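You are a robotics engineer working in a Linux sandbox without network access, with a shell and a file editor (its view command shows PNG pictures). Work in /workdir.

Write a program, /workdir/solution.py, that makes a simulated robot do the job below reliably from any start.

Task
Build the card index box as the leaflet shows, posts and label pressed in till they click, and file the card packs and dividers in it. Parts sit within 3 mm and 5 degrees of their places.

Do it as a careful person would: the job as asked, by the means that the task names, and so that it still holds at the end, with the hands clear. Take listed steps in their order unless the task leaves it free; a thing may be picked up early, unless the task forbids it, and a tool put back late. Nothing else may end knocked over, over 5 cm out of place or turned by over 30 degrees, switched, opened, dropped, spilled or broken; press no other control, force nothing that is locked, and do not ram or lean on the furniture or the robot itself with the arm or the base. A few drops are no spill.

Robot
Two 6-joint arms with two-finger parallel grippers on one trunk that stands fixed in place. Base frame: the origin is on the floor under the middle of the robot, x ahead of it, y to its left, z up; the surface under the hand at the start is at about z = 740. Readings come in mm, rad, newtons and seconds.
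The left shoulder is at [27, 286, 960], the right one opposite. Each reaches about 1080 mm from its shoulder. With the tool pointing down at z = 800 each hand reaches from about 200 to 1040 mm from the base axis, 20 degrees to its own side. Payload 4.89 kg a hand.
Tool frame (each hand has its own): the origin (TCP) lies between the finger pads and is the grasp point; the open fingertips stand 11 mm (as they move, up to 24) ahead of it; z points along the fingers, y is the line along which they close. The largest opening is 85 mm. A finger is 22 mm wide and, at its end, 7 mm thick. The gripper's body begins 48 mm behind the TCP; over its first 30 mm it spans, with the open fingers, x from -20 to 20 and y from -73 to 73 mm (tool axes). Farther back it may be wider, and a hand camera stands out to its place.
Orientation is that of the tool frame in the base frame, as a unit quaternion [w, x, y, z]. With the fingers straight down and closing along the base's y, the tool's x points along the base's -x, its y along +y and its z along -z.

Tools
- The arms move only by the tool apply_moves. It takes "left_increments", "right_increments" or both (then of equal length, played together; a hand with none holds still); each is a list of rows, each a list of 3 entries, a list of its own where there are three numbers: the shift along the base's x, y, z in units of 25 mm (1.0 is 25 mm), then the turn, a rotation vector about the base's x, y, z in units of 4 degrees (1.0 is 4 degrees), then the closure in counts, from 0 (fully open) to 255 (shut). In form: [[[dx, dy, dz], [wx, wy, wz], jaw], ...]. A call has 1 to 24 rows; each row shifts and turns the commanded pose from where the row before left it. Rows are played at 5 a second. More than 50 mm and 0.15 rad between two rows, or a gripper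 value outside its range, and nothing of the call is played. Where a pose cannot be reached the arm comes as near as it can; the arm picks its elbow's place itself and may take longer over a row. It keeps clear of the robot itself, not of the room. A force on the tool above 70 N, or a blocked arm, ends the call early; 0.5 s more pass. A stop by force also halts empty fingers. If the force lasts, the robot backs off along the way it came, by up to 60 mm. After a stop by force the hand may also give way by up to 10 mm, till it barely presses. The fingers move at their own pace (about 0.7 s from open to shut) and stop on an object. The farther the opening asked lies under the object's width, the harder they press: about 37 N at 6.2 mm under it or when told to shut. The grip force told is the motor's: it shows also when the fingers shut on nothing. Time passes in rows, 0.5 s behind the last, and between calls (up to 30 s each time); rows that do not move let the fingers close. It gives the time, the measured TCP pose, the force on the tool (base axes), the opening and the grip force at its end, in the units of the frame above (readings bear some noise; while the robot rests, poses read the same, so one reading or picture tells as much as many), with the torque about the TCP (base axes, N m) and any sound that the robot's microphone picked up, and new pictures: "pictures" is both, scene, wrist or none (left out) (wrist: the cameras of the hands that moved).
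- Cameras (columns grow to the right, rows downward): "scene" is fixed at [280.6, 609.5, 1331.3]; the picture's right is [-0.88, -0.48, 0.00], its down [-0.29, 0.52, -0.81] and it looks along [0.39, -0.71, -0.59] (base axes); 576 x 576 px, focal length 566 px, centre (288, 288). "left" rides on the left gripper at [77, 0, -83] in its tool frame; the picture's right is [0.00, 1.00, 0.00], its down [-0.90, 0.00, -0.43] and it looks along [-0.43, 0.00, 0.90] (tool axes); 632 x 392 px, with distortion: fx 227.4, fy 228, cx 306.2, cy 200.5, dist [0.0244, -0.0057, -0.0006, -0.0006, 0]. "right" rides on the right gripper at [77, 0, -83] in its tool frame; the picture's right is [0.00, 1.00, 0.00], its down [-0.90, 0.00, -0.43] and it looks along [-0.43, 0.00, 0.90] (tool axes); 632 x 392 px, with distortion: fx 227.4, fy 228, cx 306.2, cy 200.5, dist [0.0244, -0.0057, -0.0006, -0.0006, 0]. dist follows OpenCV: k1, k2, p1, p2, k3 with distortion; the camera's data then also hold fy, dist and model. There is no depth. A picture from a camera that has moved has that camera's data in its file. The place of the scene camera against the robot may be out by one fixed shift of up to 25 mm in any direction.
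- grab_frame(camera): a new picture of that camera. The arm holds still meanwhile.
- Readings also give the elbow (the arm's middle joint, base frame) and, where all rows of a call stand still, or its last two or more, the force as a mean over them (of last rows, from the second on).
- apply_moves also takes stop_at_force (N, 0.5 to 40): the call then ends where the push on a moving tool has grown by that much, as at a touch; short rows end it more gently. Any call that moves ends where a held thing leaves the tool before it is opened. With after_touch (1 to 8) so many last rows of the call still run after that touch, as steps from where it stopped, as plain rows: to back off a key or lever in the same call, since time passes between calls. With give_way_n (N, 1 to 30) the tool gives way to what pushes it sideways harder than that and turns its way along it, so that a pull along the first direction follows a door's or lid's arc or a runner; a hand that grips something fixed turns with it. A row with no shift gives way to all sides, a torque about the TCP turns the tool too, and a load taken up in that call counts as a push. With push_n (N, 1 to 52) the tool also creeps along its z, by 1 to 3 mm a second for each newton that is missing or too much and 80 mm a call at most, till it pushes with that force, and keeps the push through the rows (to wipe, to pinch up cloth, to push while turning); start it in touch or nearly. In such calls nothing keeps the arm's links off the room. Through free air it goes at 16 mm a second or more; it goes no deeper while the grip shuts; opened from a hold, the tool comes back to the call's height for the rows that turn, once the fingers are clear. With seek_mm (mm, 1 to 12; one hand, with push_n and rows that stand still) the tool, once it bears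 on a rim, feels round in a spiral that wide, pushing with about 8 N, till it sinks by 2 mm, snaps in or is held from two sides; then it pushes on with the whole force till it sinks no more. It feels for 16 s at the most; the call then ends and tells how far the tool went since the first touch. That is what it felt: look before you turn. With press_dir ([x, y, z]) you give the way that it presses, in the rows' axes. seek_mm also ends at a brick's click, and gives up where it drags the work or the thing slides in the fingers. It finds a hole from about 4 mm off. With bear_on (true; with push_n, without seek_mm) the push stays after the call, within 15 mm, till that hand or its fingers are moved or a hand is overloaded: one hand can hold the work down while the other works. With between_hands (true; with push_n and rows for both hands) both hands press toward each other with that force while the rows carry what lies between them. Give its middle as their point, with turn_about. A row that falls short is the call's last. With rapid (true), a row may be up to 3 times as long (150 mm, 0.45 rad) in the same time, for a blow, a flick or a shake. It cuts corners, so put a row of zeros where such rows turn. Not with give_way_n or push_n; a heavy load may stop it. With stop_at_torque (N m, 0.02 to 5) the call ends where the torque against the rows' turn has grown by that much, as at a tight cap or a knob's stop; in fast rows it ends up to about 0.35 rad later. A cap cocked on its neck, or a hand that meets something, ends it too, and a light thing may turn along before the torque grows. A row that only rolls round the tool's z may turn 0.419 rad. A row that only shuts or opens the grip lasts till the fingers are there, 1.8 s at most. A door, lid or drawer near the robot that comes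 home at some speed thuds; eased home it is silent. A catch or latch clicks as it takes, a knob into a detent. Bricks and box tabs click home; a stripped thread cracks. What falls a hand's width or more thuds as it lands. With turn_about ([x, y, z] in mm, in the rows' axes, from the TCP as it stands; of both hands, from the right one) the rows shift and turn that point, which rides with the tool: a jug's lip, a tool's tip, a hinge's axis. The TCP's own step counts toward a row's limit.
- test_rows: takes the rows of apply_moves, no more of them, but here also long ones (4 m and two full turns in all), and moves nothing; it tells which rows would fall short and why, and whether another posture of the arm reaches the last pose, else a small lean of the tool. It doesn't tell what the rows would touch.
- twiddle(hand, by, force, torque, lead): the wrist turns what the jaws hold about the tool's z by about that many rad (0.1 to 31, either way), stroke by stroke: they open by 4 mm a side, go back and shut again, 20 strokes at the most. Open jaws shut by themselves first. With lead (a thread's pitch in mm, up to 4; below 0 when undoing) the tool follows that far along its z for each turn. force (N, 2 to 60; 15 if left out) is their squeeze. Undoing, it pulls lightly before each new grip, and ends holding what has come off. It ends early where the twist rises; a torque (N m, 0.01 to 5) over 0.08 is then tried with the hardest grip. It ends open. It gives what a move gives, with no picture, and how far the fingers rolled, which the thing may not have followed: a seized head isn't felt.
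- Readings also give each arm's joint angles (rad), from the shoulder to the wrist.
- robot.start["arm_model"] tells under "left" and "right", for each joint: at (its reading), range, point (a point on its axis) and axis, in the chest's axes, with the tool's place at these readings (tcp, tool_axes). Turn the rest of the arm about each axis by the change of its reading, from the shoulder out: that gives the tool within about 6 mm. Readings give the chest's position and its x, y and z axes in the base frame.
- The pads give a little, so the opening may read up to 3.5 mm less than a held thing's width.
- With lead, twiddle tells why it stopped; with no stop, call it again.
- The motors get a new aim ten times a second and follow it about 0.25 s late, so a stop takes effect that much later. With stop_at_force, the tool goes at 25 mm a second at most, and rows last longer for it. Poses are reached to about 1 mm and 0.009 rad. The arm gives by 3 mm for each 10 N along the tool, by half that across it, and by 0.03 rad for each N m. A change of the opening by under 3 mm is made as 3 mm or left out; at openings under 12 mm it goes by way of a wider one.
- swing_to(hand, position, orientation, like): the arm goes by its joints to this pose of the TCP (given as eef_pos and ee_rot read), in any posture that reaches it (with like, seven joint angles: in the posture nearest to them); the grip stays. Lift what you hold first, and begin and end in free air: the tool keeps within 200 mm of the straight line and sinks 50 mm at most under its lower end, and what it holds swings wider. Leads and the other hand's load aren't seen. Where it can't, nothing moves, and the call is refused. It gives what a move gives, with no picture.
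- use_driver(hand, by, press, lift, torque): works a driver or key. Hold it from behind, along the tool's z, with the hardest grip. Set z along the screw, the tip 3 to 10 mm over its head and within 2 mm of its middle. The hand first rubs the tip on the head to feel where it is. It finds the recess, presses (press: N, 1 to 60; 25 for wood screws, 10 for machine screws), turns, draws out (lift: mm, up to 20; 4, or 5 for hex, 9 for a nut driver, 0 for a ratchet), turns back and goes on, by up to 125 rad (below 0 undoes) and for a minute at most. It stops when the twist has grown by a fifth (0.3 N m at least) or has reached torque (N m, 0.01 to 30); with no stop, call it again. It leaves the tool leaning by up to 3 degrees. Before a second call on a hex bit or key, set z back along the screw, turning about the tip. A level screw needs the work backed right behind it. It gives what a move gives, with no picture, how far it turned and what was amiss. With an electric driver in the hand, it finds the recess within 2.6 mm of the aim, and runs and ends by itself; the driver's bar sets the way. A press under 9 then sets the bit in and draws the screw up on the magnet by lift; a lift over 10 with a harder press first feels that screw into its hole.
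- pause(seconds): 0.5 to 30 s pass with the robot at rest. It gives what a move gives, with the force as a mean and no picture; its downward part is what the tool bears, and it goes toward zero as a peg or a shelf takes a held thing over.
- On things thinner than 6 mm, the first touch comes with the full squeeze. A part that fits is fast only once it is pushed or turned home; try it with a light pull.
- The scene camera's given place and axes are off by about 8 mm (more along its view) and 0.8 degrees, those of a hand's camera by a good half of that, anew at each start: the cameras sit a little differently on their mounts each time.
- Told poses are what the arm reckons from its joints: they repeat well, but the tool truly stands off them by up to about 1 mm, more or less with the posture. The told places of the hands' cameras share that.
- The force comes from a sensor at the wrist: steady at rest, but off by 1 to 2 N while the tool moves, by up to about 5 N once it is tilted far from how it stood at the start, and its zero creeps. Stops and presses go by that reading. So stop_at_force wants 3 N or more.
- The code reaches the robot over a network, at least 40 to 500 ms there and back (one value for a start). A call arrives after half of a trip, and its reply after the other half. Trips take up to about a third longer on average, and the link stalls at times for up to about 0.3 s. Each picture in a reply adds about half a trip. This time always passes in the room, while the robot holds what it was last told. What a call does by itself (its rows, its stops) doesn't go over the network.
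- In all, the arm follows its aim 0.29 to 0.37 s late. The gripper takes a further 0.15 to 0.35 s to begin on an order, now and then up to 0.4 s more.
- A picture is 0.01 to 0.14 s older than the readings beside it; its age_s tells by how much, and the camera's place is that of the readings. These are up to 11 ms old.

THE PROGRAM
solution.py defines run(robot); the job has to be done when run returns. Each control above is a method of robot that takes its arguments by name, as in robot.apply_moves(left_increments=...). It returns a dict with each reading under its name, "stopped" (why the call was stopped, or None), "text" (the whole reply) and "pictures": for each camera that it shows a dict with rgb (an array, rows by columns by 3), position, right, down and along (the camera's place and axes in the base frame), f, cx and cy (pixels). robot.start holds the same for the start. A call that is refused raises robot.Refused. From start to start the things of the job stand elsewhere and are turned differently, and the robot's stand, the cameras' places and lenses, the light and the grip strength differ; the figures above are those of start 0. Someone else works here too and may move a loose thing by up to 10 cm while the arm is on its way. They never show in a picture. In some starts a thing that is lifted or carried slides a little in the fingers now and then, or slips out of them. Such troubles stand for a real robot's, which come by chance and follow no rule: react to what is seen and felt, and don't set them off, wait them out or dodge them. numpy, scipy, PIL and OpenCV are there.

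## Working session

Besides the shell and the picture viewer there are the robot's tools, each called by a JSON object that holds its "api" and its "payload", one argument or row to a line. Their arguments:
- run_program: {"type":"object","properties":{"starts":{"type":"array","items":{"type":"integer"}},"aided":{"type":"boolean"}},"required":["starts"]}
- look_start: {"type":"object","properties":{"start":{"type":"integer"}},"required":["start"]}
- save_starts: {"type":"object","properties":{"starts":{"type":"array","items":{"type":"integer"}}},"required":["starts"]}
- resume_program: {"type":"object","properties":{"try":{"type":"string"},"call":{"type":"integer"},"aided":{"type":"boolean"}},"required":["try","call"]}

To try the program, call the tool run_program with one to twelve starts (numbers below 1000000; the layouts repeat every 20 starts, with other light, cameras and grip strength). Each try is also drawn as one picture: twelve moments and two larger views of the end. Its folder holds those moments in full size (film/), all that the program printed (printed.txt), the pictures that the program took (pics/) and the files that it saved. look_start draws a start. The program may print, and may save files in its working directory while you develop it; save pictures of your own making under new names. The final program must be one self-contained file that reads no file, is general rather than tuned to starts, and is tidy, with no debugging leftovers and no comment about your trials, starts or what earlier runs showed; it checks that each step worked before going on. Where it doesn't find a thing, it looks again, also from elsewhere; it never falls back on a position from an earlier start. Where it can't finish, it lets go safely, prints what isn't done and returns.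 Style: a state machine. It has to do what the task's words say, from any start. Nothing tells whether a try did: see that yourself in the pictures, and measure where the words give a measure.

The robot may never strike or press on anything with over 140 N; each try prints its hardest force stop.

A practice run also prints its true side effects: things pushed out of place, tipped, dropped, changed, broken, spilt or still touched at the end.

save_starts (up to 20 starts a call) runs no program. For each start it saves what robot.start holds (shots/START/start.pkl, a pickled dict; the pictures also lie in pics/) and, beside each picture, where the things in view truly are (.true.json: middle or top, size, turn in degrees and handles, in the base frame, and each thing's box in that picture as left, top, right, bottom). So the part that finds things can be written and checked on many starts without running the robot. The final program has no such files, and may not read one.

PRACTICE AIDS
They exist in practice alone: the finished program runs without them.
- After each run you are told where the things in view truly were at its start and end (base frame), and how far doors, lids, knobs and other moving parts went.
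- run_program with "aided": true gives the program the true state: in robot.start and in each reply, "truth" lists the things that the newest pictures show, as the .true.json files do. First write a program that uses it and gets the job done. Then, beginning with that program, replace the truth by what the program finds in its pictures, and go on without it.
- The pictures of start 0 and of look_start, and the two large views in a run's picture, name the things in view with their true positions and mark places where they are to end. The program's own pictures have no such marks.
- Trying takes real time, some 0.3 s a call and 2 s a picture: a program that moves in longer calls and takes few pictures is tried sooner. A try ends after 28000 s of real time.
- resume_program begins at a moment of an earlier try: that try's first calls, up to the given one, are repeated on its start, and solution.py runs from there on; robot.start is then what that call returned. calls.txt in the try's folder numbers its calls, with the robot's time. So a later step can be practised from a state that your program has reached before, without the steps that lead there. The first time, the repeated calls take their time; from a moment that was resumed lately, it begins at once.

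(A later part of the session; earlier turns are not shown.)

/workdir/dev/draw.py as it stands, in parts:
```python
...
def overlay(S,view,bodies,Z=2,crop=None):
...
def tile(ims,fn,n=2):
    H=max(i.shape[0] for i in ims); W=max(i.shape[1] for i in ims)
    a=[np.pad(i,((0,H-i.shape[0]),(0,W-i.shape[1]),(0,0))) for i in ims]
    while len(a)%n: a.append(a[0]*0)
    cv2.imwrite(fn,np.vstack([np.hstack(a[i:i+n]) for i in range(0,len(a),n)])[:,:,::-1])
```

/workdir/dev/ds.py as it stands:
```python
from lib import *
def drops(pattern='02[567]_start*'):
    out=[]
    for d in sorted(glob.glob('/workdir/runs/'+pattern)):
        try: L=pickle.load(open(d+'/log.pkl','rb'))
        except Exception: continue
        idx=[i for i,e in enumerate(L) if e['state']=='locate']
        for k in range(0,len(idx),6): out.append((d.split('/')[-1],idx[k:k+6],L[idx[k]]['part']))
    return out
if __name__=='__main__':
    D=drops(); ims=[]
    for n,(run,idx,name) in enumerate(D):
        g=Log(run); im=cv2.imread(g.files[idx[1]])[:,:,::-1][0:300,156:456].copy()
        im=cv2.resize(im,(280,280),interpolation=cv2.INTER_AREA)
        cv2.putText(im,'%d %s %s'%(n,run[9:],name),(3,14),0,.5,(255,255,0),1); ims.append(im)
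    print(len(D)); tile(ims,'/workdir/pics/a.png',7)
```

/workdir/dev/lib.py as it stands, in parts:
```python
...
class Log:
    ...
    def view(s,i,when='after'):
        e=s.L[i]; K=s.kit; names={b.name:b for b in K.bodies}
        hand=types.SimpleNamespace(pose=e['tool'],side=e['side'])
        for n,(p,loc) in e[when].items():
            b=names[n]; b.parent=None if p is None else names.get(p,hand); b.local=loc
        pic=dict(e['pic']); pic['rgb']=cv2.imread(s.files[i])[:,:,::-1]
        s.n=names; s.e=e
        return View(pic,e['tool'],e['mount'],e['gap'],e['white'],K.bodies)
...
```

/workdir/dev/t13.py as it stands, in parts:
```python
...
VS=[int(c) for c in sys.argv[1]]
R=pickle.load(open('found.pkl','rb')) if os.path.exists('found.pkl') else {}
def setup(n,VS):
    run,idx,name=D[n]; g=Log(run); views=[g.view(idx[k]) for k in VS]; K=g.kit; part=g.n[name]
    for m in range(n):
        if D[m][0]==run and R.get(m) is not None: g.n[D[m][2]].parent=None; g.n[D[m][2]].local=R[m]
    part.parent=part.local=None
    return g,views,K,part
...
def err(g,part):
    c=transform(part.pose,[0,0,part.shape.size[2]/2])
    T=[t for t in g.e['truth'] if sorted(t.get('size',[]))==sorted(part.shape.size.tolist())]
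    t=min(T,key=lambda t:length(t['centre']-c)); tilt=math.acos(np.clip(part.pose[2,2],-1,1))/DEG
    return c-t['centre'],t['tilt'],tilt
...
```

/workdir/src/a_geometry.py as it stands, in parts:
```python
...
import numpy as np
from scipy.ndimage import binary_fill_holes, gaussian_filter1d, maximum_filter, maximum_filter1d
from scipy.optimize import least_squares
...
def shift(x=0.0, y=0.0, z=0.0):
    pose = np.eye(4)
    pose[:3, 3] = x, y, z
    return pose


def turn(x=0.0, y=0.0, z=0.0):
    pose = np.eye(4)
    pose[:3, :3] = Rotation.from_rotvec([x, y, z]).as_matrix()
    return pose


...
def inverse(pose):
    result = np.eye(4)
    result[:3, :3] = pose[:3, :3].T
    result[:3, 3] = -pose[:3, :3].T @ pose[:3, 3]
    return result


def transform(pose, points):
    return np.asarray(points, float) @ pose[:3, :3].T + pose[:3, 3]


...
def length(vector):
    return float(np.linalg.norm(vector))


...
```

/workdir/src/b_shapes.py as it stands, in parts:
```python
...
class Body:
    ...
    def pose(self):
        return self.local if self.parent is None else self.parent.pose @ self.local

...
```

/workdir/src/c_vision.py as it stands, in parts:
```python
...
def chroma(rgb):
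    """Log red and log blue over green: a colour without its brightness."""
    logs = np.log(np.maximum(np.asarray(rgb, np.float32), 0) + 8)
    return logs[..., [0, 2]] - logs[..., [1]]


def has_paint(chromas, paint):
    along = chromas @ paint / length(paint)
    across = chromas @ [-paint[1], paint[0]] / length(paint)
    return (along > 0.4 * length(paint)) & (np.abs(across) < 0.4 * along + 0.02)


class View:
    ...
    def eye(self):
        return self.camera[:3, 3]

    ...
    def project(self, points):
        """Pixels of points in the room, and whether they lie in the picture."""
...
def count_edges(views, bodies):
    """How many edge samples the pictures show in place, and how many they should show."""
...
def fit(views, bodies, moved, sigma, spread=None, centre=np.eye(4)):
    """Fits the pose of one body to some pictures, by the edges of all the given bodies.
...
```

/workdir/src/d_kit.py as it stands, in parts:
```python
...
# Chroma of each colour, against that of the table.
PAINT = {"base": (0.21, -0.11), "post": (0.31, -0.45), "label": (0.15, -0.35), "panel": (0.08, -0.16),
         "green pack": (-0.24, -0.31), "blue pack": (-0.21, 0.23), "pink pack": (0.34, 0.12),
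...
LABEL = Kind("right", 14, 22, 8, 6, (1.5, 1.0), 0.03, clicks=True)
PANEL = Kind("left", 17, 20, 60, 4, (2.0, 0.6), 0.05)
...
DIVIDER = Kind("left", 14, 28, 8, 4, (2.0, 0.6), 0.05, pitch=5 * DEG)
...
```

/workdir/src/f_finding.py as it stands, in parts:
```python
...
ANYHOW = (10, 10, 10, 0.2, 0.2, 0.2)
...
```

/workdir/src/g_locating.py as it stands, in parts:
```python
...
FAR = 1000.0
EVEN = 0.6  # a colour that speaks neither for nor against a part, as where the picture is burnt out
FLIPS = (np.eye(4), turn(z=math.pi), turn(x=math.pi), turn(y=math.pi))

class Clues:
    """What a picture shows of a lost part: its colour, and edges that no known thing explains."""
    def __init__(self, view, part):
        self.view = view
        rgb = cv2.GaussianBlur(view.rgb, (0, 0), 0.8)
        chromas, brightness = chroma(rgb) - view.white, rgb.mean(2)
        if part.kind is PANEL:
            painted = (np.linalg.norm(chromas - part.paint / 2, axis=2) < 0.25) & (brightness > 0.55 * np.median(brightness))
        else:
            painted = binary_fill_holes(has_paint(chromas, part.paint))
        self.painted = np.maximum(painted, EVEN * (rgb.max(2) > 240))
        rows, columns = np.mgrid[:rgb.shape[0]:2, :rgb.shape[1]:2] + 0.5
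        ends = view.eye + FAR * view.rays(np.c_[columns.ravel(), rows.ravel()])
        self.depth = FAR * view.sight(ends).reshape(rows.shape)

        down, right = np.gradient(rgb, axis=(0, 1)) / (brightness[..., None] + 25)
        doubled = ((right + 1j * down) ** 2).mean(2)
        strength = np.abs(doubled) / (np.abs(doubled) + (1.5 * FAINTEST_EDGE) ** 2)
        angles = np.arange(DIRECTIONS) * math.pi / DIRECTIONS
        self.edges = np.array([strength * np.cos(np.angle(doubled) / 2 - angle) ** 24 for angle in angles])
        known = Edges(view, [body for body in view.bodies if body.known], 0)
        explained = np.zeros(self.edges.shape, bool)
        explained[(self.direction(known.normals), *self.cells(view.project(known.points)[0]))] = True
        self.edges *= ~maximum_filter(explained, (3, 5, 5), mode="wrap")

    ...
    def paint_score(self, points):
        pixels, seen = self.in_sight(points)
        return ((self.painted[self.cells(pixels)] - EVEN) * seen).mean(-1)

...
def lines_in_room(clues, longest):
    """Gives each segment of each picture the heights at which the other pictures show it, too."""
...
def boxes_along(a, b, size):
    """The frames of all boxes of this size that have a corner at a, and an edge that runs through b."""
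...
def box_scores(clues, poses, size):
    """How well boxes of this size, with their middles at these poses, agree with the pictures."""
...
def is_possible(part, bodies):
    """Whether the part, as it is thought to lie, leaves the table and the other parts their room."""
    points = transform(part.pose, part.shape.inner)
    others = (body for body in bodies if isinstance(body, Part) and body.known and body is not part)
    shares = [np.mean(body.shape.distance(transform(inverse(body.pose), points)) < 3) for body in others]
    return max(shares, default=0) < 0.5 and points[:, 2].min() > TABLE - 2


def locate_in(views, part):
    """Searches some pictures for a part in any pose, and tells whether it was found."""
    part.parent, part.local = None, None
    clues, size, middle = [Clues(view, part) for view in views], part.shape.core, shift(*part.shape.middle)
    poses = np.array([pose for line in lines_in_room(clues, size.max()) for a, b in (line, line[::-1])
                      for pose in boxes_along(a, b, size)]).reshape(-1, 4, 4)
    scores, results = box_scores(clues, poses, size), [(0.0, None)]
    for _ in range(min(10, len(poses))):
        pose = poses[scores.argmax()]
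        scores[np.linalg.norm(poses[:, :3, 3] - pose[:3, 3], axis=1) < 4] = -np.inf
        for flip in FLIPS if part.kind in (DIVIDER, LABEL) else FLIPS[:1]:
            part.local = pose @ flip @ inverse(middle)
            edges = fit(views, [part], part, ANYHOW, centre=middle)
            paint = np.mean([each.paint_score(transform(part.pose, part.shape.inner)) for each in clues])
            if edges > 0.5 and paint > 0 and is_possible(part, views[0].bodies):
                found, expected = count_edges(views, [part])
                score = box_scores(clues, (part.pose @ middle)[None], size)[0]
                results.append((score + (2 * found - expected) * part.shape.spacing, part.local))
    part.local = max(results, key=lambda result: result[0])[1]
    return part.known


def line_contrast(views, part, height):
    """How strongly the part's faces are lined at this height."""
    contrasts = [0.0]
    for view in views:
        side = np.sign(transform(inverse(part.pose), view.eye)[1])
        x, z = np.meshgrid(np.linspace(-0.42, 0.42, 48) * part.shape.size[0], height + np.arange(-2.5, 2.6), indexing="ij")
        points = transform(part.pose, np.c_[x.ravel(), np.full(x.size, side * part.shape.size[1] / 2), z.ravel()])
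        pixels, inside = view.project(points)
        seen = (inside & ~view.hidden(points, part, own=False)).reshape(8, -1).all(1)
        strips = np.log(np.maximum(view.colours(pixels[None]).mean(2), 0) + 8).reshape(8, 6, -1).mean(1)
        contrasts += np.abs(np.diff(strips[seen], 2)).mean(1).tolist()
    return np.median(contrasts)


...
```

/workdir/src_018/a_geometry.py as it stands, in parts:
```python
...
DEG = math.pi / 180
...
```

View /workdir/pics/a.png

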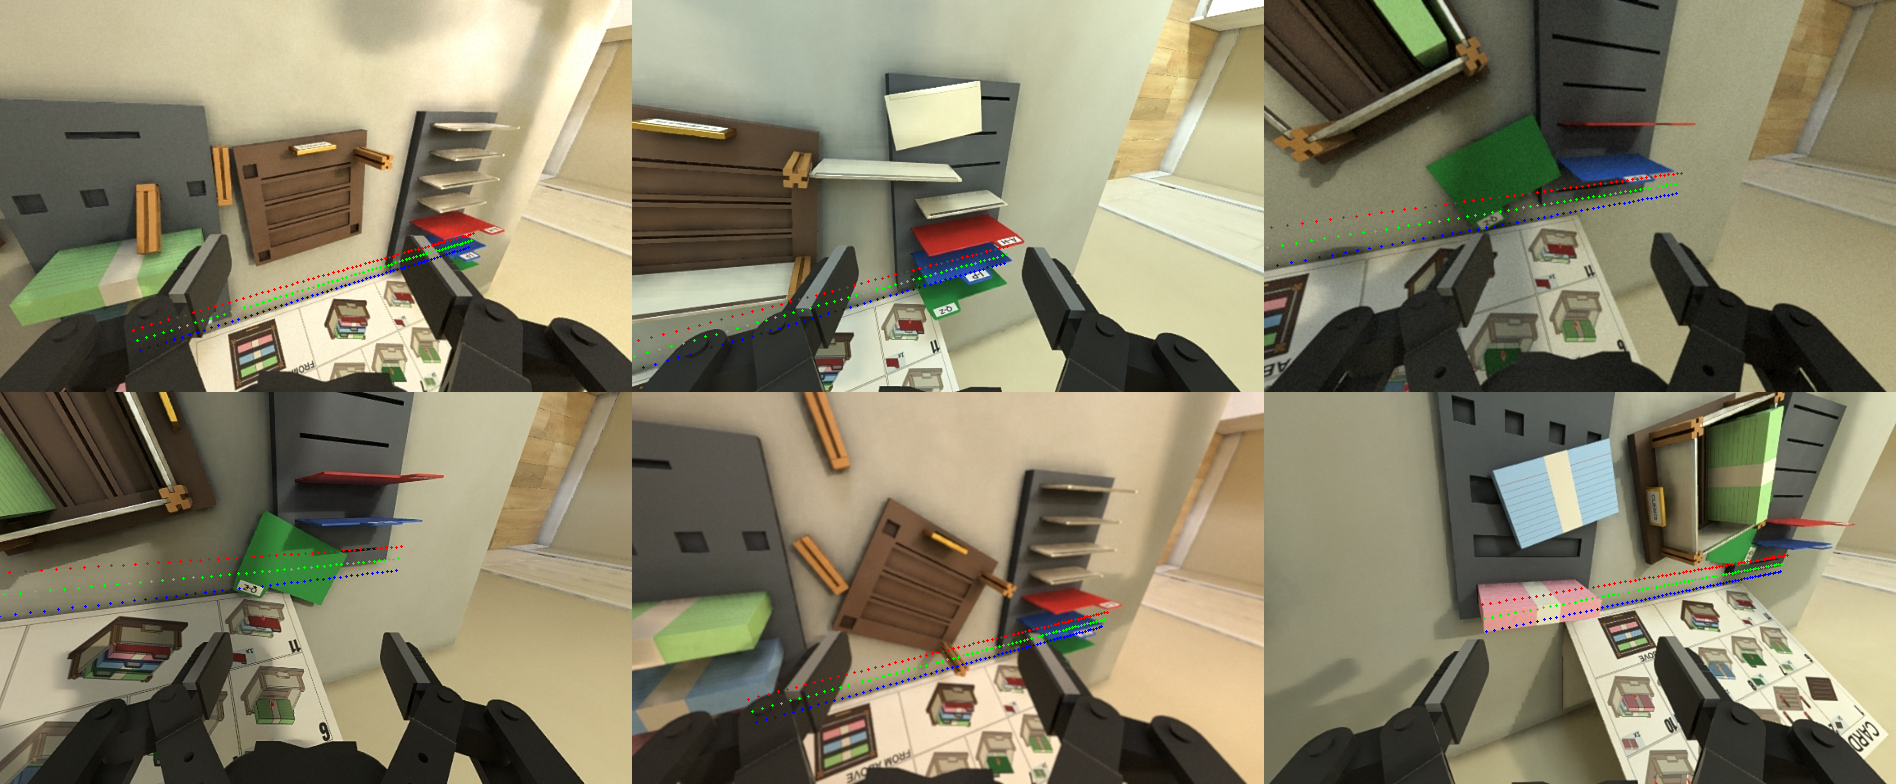

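```bash
cd /workdir/dev; cat > t18.py <<'E'
from t13 import *
ims=[]
for n in sel:
    g,views,K,part=setup(n,VS); part.local=None
    t=[t for t in g.e['truth'] if t['size']==[50,5,34]][0]
    T=shift(*t['centre'])@turn(z=t['yaw']*DEG)@turn(x=t['tilt']*DEG)@shift(z=-17)
    C=[Clues(v,part) for v in views]; mid=shift(*part.shape.middle)
    for name,P in (('found',R[n]),('true',T)):
        part.local=P
        if name=='true': fit(views,[part],part,ANYHOW,centre=mid)
        print(n,name,box_scores(C,(part.pose@mid)[None],part.shape.core),count_edges(views,[part]),err(g,part))
        for v in views:
            c=v.project(np.array([t['centre']]))[0][0].astype(int)
            ims.append(overlay(S,v,[part],4,[c[0]-30,c[1]-27,c[0]+30,c[1]+27]))
tile(ims,'/workdir/pics/a.png',8)
E
python3 t18.py 0125 2,5,8,13
```

```text
2 found [226.68] (np.int64(577), np.int64(736)) (array([ 0.09, -0.81,  0.86]), 90, 99.78501827456645)
2 true [218.67] (np.int64(307), np.int64(584)) (array([-0.26, -0.33, -0.57]), 90, 88.08154805805646)
5 found [242.32] (np.int64(388), np.int64(673)) (array([ 23.76, -97.31,  -8.63]), 0, 18.209699739512907)
5 true [55.03] (np.int64(487), np.int64(536)) (array([-0.14,  0.62, -0.01]), 0, 0.4081925515767317)
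8 found [230.12] (np.int64(398), np.int64(662)) (array([ 3.32, -1.51, -0.84]), 0, 13.132142218648875)
8 true [75.54] (np.int64(429), np.int64(556)) (array([-0.84, -0.84, -1.43]), 0, 2.25519364400799)
13 found [229.9] (np.int64(382), np.int64(726)) (array([ 5.63, -3.11, -0.15]), 0, 23.80772320372784)
13 true [124.46] (np.int64(431), np.int64(536)) (array([-0.37, -0.38, -0.73]), 0, 0.442405048192697)
```

View /workdir/pics/a.png

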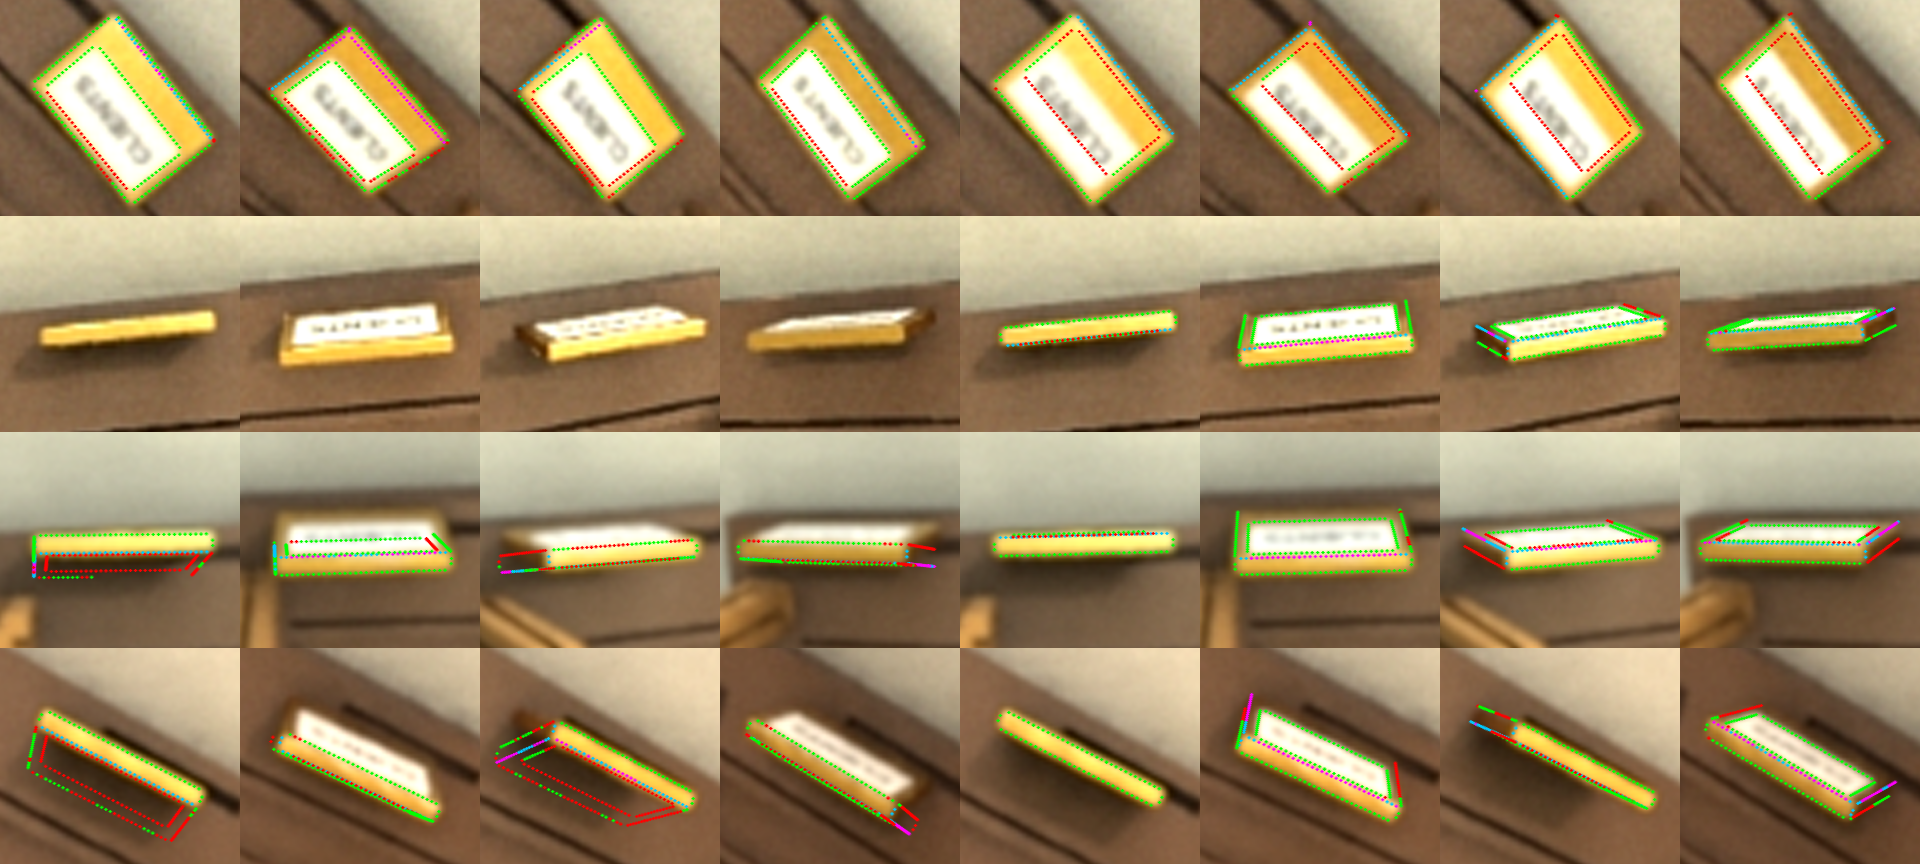

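```bash
cd /workdir; python3 - <<'E'
p='src/g_locating.py'; s=open(p).read()
old=s[s.index("        chromas, brightness = "):s.index("        rows, columns = np.mgrid")]
new='''        chromas, brightness = chroma(rgb) - view.white, rgb.mean(2)
        pale = (np.linalg.norm(chromas, axis=2) < 0.3) & (brightness > 0.55 * np.median(brightness))
        painted = pale if part.kind is PANEL else has_paint(chromas, part.paint)
        unsure = (rgb.max(2) > 240) | (pale & maximum_filter(painted, 31) & (part.kind is LABEL))
        self.painted = np.maximum(painted, EVEN * unsure)
'''
s=s.replace(old,new)
s=s.replace("EVEN = 0.6  # a colour that speaks neither for nor against a part, as where the picture is burnt out","EVEN = 0.6  # speaks neither for nor against a part: where the picture is burnt out, or on a label's card")
old=s[s.index("def locate_in"):s.index("def line_contrast")]
new='''def refinements(views, part, pose):
    """Fits the part, starting from a box at this pose: each way round, and also lying level."""
    middle = shift(*part.shape.middle)
    for flip in FLIPS[:{DIVIDER: 4, LABEL: 2}.get(part.kind, 1)]:
        part.local = pose @ flip @ inverse(middle)
        yield fit(views, [part], part, ANYHOW, centre=middle), 1.0
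        axis = np.abs(part.pose[2, :3]).argmax()
        tilt = np.cross(part.pose[2, :3], np.eye(3)[axis] * np.sign(part.pose[2, axis]))
        if length(tilt) < 0.25:
            part.local = part.pose @ middle @ turn(*-tilt) @ inverse(middle)
            sigma = np.r_[ANYHOW[:3], np.where(np.arange(3) == axis, ANYHOW[3], 1e-4)]
            yield fit(views, [part], part, sigma, centre=middle), 1.1


def locate_in(views, part):
    """Searches some pictures for a part in any pose, and tells whether it was found."""
    part.parent, part.local = None, None
    clues, size = [Clues(view, part) for view in views], part.shape.core
    poses = np.array([pose for line in lines_in_room(clues, size.max()) for a, b in (line, line[::-1])
                      for pose in boxes_along(a, b, size)]).reshape(-1, 4, 4)
    scores, results = box_scores(clues, poses, size), [(0.0, None)]
    for _ in range(min(14, len(poses))):
        pose = poses[scores.argmax()]
        scores[np.linalg.norm(poses[:, :3, 3] - pose[:3, 3], axis=1) < 4] = -np.inf
        for edges, likelihood in refinements(views, part, pose):
            paint = np.mean([each.paint_score(transform(part.pose, part.shape.inner)) for each in clues])
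            if edges > 0.55 and paint > -0.05 and is_possible(part, views[0].bodies):
                found, expected = count_edges(views, [part])
                score = box_scores(clues, (part.pose @ shift(*part.shape.middle))[None], size)[0]
                results.append((likelihood * (score + (2 * found - expected) * part.shape.spacing), part.local))
    part.local = max(results, key=lambda result: result[0])[1]
    return part.known


'''
s=s.replace(old,new)
s=s.replace("FLIPS = (np.eye(4), turn(z=math.pi), turn(x=math.pi), turn(y=math.pi))","FLIPS = (np.eye(4), turn(x=math.pi), turn(y=math.pi), turn(z=math.pi))")
open(p,'w').write(s)
E
sed -i 's/import binary_fill_holes, /import /' src/a_geometry.py; sed -i 's/"label": (0.15, -0.35)/"label": (0.2, -0.75)/' src/d_kit.py
cd dev; (timeout 560 python3 t13.py 0125 $(seq -s, 0 23) | sed 's/line [0-9. ]*//' | cut -c1-130)
```

```text
   paint 0.40 0 post 2 6.0s sup 0.73 score 1.08 err [ 0.19 -0.63  2.35] tilt 88/90 dist 10
   paint 0.40 1 post 4 5.4s sup 0.80 score 1.13 err [ 0.32 -0.95  0.5 ] tilt 90/90 dist 16
   paint 0.09 2 label holder 6.8s sup 0.79 score 0.34 err [ 0.28 -1.07  0.88] tilt 90/97 dist 19
   paint 0.40 3 post 2 4.4s sup 0.81 score 0.89 err [-0.29 -0.04 -1.34] tilt 51/51 dist 7
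   paint 0.40 4 post 4 5.0s sup 0.76 score 1.07 err [ 0.56 -1.68 -0.67] tilt 90/90 dist 60
   paint 0.26 5 label holder 5.2s sup 0.74 score 0.49 err [  23.45 -110.08  -17.81] tilt 0/126 dist 99
   paint 0.40 6 post 2 4.7s sup 0.73 score 0.84 err [-0.6   0.52 -0.42] tilt 75/106 dist 41
   paint 0.40 7 post 4 5.2s sup 0.88 score 0.36 err [-0.52 -0.44  0.47] tilt 0/0 dist 1
   paint 0.14 8 label holder 6.6s sup 0.76 score 0.37 err [-0.47 -1.03 -1.61] tilt 0/2 dist 13
   paint 0.40 9 post 4 5.3s sup 0.81 score 1.06 err [-0.36  0.64 -1.14] tilt 37/37 dist 127
   paint 0.06 10 label holder 5.6s sup 0.82 score 0.56 err [ 0.34  0.37 -0.41] tilt 61/58 dist 21
   paint 0.40 11 post 2 5.5s sup 0.78 score 1.23 err [-0.33 -0.27 -1.24] tilt 90/90 dist 33
   paint 0.40 12 post 4 4.9s sup 0.73 score 1.33 err [-0.18 -0.22 -0.44] tilt 90/90 dist 64
   paint 0.27 13 label holder 5.7s sup 0.60 score 0.48 err [-0.4  -0.45  7.44] tilt 0/0 dist 1
paint 0.40 14 front panel 5.7s sup 0.96 score 0.79 err [ 0.99  0.02 -1.08] tilt 0/0 dist 2
paint 0.39 15 left panel 5.7s sup 0.94 score 0.88 err [-0.84 -0.53  1.09] tilt 0/0 dist 1
paint 0.34 16 right panel 5.3s sup 0.91 score 0.80 err [-0.3  -0.71  0.34] tilt 0/0 dist 0
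   paint 0.40 17 post 1 5.3s sup 0.93 score 0.70 err [ 0.74 -1.15 -0.03] tilt 0/0 dist 16
paint 0.40 18 front panel 5.7s sup 0.98 score 1.49 err [-0.15 -0.51  0.58] tilt 90/90 dist 9
paint 0.40 19 left panel 5.6s sup 0.99 score 1.22 err [ 0.46  0.2  -0.18] tilt 93/93 dist 2
paint 0.40 20 right panel 5.6s sup 0.97 score 0.91 err [0.24 0.35 0.67] tilt 92/93 dist 6
paint 0.40 21 front panel 5.5s sup 0.99 score 1.10 err [-0.15  0.65 -0.26] tilt 11/11 dist 1
paint 0.40 22 left panel 5.4s sup 0.97 score 0.98 err [-0.23 -0.11  0.35] tilt 90/90 dist 3
paint 0.40 23 right panel 5.0s sup 0.98 score 1.31 err [-0.06  0.46  0.78] tilt 90/91 dist 3
```

```bash
cd /workdir; ls; ls src dev; wc -l src/*; cat dev/build.sh; cat dev/hook.py
```

```text
dev
pics
runs
shots
solution.py
src
src_018
start0
dev:
brief.py
build.sh
cam.py
draw.py
ds.py
ev.py
ev1.py
ev2.py
fing.py
fing2.py
fit0.py
flow.py
found.pkl
he0.py
hook.py
inhand.py
lib.py
m.py
pnp.pkl
rect.py
show.py
slides.py
t1.py
t10.py
t11.py
t12.py
t13.py
t14.py
t15.py
t16.py
t17.py
t18.py
t2.py
t3.py
t4.py
t5.py
t6.py
t7.py
t8.py
t9.py
tstat.py
x1.py
x2.py
x3.py
x4.py
x5.py
x6.py
x7.py
x8.py
x9.py
xlib.py

src:
a_geometry.py
b_shapes.py
c_vision.py
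d_kit.py
e_hand.py
f_finding.py
g_locating.py
h_job.py
   71 src/a_geometry.py
  202 src/b_shapes.py
  323 src/c_vision.py
   91 src/d_kit.py
  169 src/e_hand.py
  108 src/f_finding.py
  192 src/g_locating.py
  415 src/h_job.py
 1571 total
#!/bin/bash
# usage: build.sh [extra.py ...] (development build) | build.sh final
cd /workdir
if [ "$1" = final ]; then cat src/[0a-y]_*.py > solution.py; else cat src/[0a-y]_*.py dev/hook.py "$@" > solution.py; fi
python3 -m py_compile solution.py && rm -rf __pycache__


# ======================= development hooks =======================
import pickle as _pk, time as _tm
np.set_printoptions(precision=2, suppress=True, linewidth=220)
_LOG = []; _N = [0]; _J = [None]; _T0 = _tm.process_time()
_QUIET = []; _TX = []; _CAP = 1100
def _p(*a):
    _QUIET.append(' '.join(str(x) for x in a))
def _snap(kit):
    return {b.name: (getattr(b.parent, 'name', getattr(b.parent, 'side', None)), None if b.local is None else b.local.copy()) for b in kit.bodies}
def _v(T):
    v = to_vector(T); return np.r_[v[:3], v[3:] / DEG]
_fit0 = fit
def fit(view, bodies, moved, sigma, *a, **k):
    before = moved.local
    s = _fit0(view, bodies, moved, sigma, *a, **k)
    _p('      fit', moved.name, len(bodies), 'sup %.2f' % s, _v(inverse(before) @ moved.local))
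    if _LOG: _LOG[-1]['after'] = _snap(_J[0].kit)
    return s
_solve0 = solve_mount
def solve_mount(*a):
    r = _solve0(*a); _p('      mount', _v(inverse(a[1]) @ r[0]), 'z %.1f misfit %.2f' % (r[1][2, 3], r[2])); return r
_look0 = Hand.look
def _look(self, *a, **k):
    v = _look0(self, *a, **k)
    pic = {k: x for k, x in self.reply['pictures'][self.side].items() if k != 'rgb'}
    _LOG.append(dict(call=_N[0], side=self.side, pic=pic, tool=v.tool, mount=self.mount, gap=v.gap, white=v.white, before=_snap(self.kit),
                     after=_snap(self.kit), truth=self.reply.get('truth'), state=getattr(_J[0], '_state', ''), last=getattr(_J[0].part, 'last_seen', None), part=getattr(_J[0].part, 'name', None)))
    _p('    look', len(_LOG) - 1)
    return v
Hand.look = _look
class _Robot:
    def __init__(s, r): s._r = r; s.start = r.start; s.Refused = r.Refused
    def __getattr__(s, n):
        f = getattr(s._r, n)
        def g(**k):
            if _N[0] >= _CAP: raise RuntimeError('development cap on calls')
            r = f(**k); _N[0] += 1
            for h in ('left', 'right'):
                if h + '_increments' in k:
                    H = _J[0].hands[h]; P = np.array(r[h + '_eef_pos'])
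                    snd = {a: b for a, b in r.items() if not a.startswith(('left', 'right', 'chest')) and a not in ('text', 'stopped', 'truth', 'pictures', 'time_s')}; _TX.append((_N[0], r['text']))
                    _p('   #%d t%.0f' % (_N[0], r['time_s']), h[0], len(k[h + '_increments']), {a: b for a, b in k.items() if 'incr' not in a and a != 'pictures'} or '',
                       P, 'e', P - H.aim[:3, 3], 'F', np.array(r[h + '_wrist_force']), 'T', np.array(r[h + '_ft_torque']), 'gap', r[h + '_finger_gap'], r[h + '_gripper_force'], (r['stopped'] or '').replace('the force on the tool changed by as much as was asked', 'touch')[:60], snd or '')
            return r
        return g
def _wrap(name):
    f = getattr(Job, name)
    def g(self):
        _p(name.upper(), getattr(self.part, 'name', '')); self._state = name
        r = f(self)
        if self.part is not None and self.part.known and self.base.known and name in ('align', 'press', 'check', 'release'):
            _p('  -> off seat', _v(inverse(self.base.pose @ self.part.seat) @ self.part.pose))
        if name in ('find', 'carry', 'align', 'check') and _LOG and _LOG[-1]['truth'] and self.part.known:
            _p('  -> truth', _truth(self.part), 'base', _truth(self.base))
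        return r
    setattr(Job, name, g)
def _truth(b):
    c = transform(b.pose, [0, 0, b.shape.size[2] / 2])
    T = [t for t in _LOG[-1]['truth'] if sorted(t.get('size', [])) == sorted(b.shape.size.tolist())]
    if not T: return None
    t = min(T, key=lambda t: length(t['centre'] - c))
    return np.round(np.r_[(t['centre'] - c) @ b.pose[:3, :3], (t['yaw'] - heading(b.pose) / DEG + 90) % 180 - 90, t['tilt']], 1)
for _s in State:
    if hasattr(Job, _s.name.lower()): _wrap(_s.name.lower())
def run(robot):
    job = _J[0] = Job(_Robot(robot))
    try:
        _DEV(job) if '_DEV' in globals() else job.run()
    finally:
        _pk.dump(_LOG, open('log.pkl', 'wb')); open('trace.txt', 'w').write('\n'.join(_QUIET) + '\n')
        open('texts.txt', 'w').write('\n'.join('#%d\n%s' % t for t in _TX))
        print('cpu %.0f s, %d calls, %d looks' % (_tm.process_time() - _T0, _N[0], len(_LOG)))

_h0 = Job.height_over_seat
def _h(self):
    L = self.leading_point(); v = _v(inverse(self.base.pose @ self.part.seat @ L) @ self.part.pose @ L)
    line = '    at %s' % v
    if _QUIET[-1] != line: _p(line)
    return _h0(self)
Job.height_over_seat = _h

_l0 = lean_of
def lean_of(view, d):
    r = _l0(view, d); _LOG[-1]['after'] = _snap(_J[0].kit)
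    _p('    lean', d.name, '%.2f' % (r / DEG), 'sup %.2f' % support([view], [d]), _truth(d) if _LOG[-1]['truth'] else '')
    return r
_s0 = stands_in_place
def stands_in_place(view, part):
    r = _s0(view, part); _p('    present', part.name, _J[0]._state, r, '%.2f %.2f' % (support([view], [part]), view.paint_share(part)))
    return r
```

```bash
cd /workdir; cat src/0_*.py 2>/dev/null; cat src/a_geometry.py src/b_shapes.py
```

```text
import copy
import math
from collections import Counter
from dataclasses import dataclass
from enum import Enum, auto

import cv2
import numpy as np
from scipy.ndimage import gaussian_filter1d, maximum_filter, maximum_filter1d
from scipy.optimize import least_squares
from scipy.spatial.transform import Rotation
from scipy.stats import qmc

# --------------------------------------------------------------------------
# Poses: 4 x 4 matrices, in millimetres and radians
# --------------------------------------------------------------------------

DEG = math.pi / 180
EX, EY, EZ = np.eye(3)
DOWN = np.diag([-1.0, 1.0, -1.0, 1.0])  # fingers down, hand camera on the robot's side


def shift(x=0.0, y=0.0, z=0.0):
    pose = np.eye(4)
    pose[:3, 3] = x, y, z
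    return pose


def turn(x=0.0, y=0.0, z=0.0):
    pose = np.eye(4)
    pose[:3, :3] = Rotation.from_rotvec([x, y, z]).as_matrix()
    return pose


def from_vector(vector):
    return shift(*vector[:3]) @ turn(*vector[3:])


def to_vector(pose):
    return np.r_[pose[:3, 3], Rotation.from_matrix(pose[:3, :3]).as_rotvec()]


def inverse(pose):
    result = np.eye(4)
    result[:3, :3] = pose[:3, :3].T
    result[:3, 3] = -pose[:3, :3].T @ pose[:3, 3]
    return result


def transform(pose, points):
    return np.asarray(points, float) @ pose[:3, :3].T + pose[:3, 3]


def heading(pose):
    return math.atan2(pose[1, 0], pose[0, 0])


def levelled(pose, z):
    """The pose set upright at height z."""
    return shift(pose[0, 3], pose[1, 3], z) @ turn(z=heading(pose))


def length(vector):
    return float(np.linalg.norm(vector))


def unit(vectors):
    vectors = np.asarray(vectors, float)
    return vectors / np.maximum(np.linalg.norm(vectors, axis=-1, keepdims=True), 1e-9)


# --------------------------------------------------------------------------
# Shapes of the kit.  Each has its origin in the middle of its foot, x along
# its length, y from front to back and z up.
# --------------------------------------------------------------------------

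class Shape:
    """The edges that a camera can see of a thing, and the boxes that hide others."""

    def __init__(self, size, spacing, line=None):
        self.size = np.array(size, float)
        self.line = line  # the height of a faint line on its faces, which tells its top from its foot
        self.spacing = spacing
        self.boxes = []
        self.rows = []

    def edge(self, a, b, face1, face2, dark=(0, 0, 0), marked=False):
        """Samples along an edge between two faces.  `dark` points to its darker side;
        a marked edge shows even where it is no outline."""
        a, b = np.array(a, float), np.array(b, float)
        span = length(b - a)
        margin = min(1.0, span / 4)
        count = max(2, round((span - 2 * margin) / self.spacing))
        for at in margin + (span - 2 * margin) * (np.arange(count) + 0.5) / count:
            self.rows.append(np.r_[a + (b - a) * at / span, (b - a) / span, face1, face2, dark, marked])

    def box(self, low, high):
        self.boxes.append((np.array(low, float), np.array(high, float)))

    def prism(self, outline, axis, low, high, dark=False):
        """The edges of an anticlockwise outline drawn out along z (axis 2) or y (axis 1)."""
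        plane = np.array([EX, EY if axis == 2 else EZ])
        along = np.eye(3)[axis]
        outline = np.array(outline, float)
        sides = np.roll(outline, -1, 0) - outline
        normals = np.c_[sides[:, 1], -sides[:, 0]] / np.linalg.norm(sides, axis=1)[:, None]
        for i, (corner, side, normal) in enumerate(zip(outline @ plane, sides @ plane, normals @ plane)):
            for level, cap in ((low, -along), (high, along)):
                start = corner + level * along
                self.edge(start, start + side, cap, normal, -(cap + normal) * dark)
            before = normals[i - 1] @ plane
            if before @ side < 0:
                self.edge(corner + low * along, corner + high * along, before, normal, -(before + normal) * dark)

    def block(self, dark=False):
        x, y, z = self.size
        self.box((-x / 2, -y / 2, 0), (x / 2, y / 2, z))
        self.prism(rectangle(0, 0, x, y), 2, 0, z, dark)

    def hole(self, x, y, width, depth, marked=True):
        corners = np.c_[rectangle(x, y, width, depth), np.full(4, self.size[2])]
        for a, b in zip(corners, np.roll(corners, -1, 0)):
            if length(b - a) > 3:
                inward = np.cross(EZ, b - a) / length(b - a)
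                self.edge(a, b, EZ, EZ, inward, marked)

    def distance(self, points):
        """How far the points are from the shape; below zero inside it."""
        beyond = np.array([np.maximum(low - points, points - high) for low, high in self.boxes])
        return (np.linalg.norm(np.maximum(beyond, 0), axis=-1) + np.minimum(beyond.max(-1), 0)).min(0)

    def done(self):
        rows = np.array(self.rows)
        self.points, self.tangents, self.face1, self.face2, self.dark = np.split(rows[:, :15], 5, axis=1)
        self.marked = rows[:, 15] > 0
        self.core = np.r_[self.size[:2], self.boxes[0][1][2]]  # its size without a tab
        self.middle = EZ * self.core[2] / 2
        self.inner = self.middle + self.core * 0.8 * (qmc.Sobol(3, seed=0).random(64) - 0.5)
        return self


def rectangle(x, y, width, depth):
    return np.array([[-1, -1], [1, -1], [1, 1], [-1, 1]]) * [width / 2, depth / 2] + [x, y]


BASE_TOP = 16.0
RACK_FLOOR, SOCKET_FLOOR, BAY_FLOOR = 6.0, 8.0, 12.0  # heights at which the parts stand
POST_X, POST_FRONT, POST_BACK = 75.0, -54.6, 69.6
LABEL_Y = -74.7
SLIT_Y = (29.5, -6.6, -42.6)
SLIT_PLAY = 0.4  # on each side of a divider
BAY_Y = (47.5, 11.4, -24.6)
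TAB_FOOT = 80.0
BAND_WIDTH = 26.0


def base_shape():
    shape = Shape((178, 167, BASE_TOP), 2.5)
    shape.block(dark=True)
    for x in (-POST_X, POST_X):
        for y in (POST_FRONT, POST_BACK):
            shape.hole(x, y, 16.3, 16.3)
    shape.hole(0, LABEL_Y, 50.3, 5.3)
    for slit, bay in zip(SLIT_Y, BAY_Y):
        shape.hole(0, slit, 128.4, 2.4)
        shape.hole(0, bay, 129, 24, marked=False)
    return shape.done()


def rack_shape(height, parts):
    shape = Shape((170, 290, height), 3)
    shape.block(dark=True)
    for part in parts:
        shape.hole(*part.slot[:2, 3], *(part.shape.size[:2] + part.kind.slack))
    return shape.done()


def post_shape():
    shape = Shape((16, 16, 68), 1.5)
    side = np.array([[-8, -8], [-1.85, -8], [-1.85, -4], [1.85, -4], [1.85, -8]])
    quarter = np.array([[0, 1], [-1, 0]])
    outline = np.vstack([side @ np.linalg.matrix_power(quarter, i) for i in range(4)])
    shape.prism(outline, 2, 0, 68)
    shape.box((-4, -4, 0), (4, 4, 68))
    for corner in rectangle(0, 0, 2, 2):
        low, high = np.sort([corner * 1.85, corner * 8], axis=0)
        shape.box((*low, 0), (*high, 68))
    return shape.done()


def label_shape():
    shape = Shape((50, 5, 34), 1.5)
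    shape.block()
    for side in (-1, 1):
        card = np.insert(rectangle(0, 20.5, 43, 22), 1, 2.5 * side, axis=1)
        for a, b in zip(card, np.roll(card, -1, 0)):
            shape.edge(a, b, EY * side, EY * side, unit(np.cross(EY, b - a)), marked=True)
    return shape.done()


def panel_shape(span):
    shape = Shape((span, 3, 58), 2.5, line=52)
    shape.block()
    return shape.done()


def divider_shape(tab):
    shape = Shape((127, 2, 98), 2.5)
    outline = [(-63.5, 0), (63.5, 0), (63.5, TAB_FOOT), (tab + 21.5, TAB_FOOT), (tab + 18.5, 98),
               (tab - 18.5, 98), (tab - 21.5, TAB_FOOT), (-63.5, TAB_FOOT)]
    shape.prism([p for p, q in zip(outline, outline[1:] + outline[:1]) if p != q], 1, -1, 1)
    shape.box((-63.5, -1, 0), (63.5, 1, TAB_FOOT))
    shape.box((tab - 18.5, -1, TAB_FOOT), (tab + 18.5, 1, 98))
    return shape.done()


def pack_shape():
    shape = Shape((127, 22, 76), 3, line=7)
    shape.block()
    for x in (-BAND_WIDTH / 2, BAND_WIDTH / 2):
        shape.edge((x, -11, 76), (x, 11, 76), EZ, EZ, marked=True)
        for side in (-1, 1):
            shape.edge((x, 11 * side, 0), (x, 11 * side, 76), EY * side, EY * side, marked=True)
    return shape.done()


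def fingertip_reach(gap):
    """How far the fingertips stand ahead of the TCP at this opening."""
    return math.sqrt(57.15 ** 2 - (gap / 2 - 6) ** 2) - 33.0


def pads_shape(gap):
    """The outlines of the fingers' inner faces, in the tool's frame."""
    shape, tip = Shape((22, gap, 37), 1.0), fingertip_reach(gap)
    for side in (-1, 1):
        corner = (-11, side * gap / 2, tip)
        shape.edge(corner, corner + 22 * EX, -side * EY, EZ)
        shape.edge(corner, corner - 30 * EZ, -side * EY, -EX)
    shape.box((0, 0, 0), (0, 0, 0))
    return shape.done()


def gripper_boxes(gap):
    tip = fingertip_reach(gap)
    boxes = [((-21, -70, -110), (21, 70, -36))]
    for side in (-1, 1):
        for x, near, far, top, bottom in ((11, 0, 7, -38, 0), (10, 7, 14, -38, -4), (18, 1, 22, -60, -37),
                                          (15, 14, 42, -75, -40), (15, 30, 62, -110, -58)):
            low, high = sorted((side * (gap / 2 + near), side * (gap / 2 + far)))
            boxes.append(((-x, low, tip + top), (x, high, tip + bottom)))
    return [(np.array(low, float), np.array(high, float)) for low, high in boxes]


class Body:
    """A thing of the job.  Its pose is kept in the frame of what holds it: a rack, the
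    base, a hand, or nothing (the room)."""

    def __init__(self, name, shape, paint=None, parent=None, local=None):
        self.name, self.shape, self.paint, self.parent, self.local = name, shape, paint, parent, local

    @property
    def known(self):
        return self.local is not None and (not isinstance(self.parent, Body) or self.parent.known)

    @property
    def pose(self):
        return self.local if self.parent is None else self.parent.pose @ self.local

    def attach(self, parent, pose):
        self.parent = parent
        self.local = pose if parent is None else inverse(parent.pose) @ pose
```

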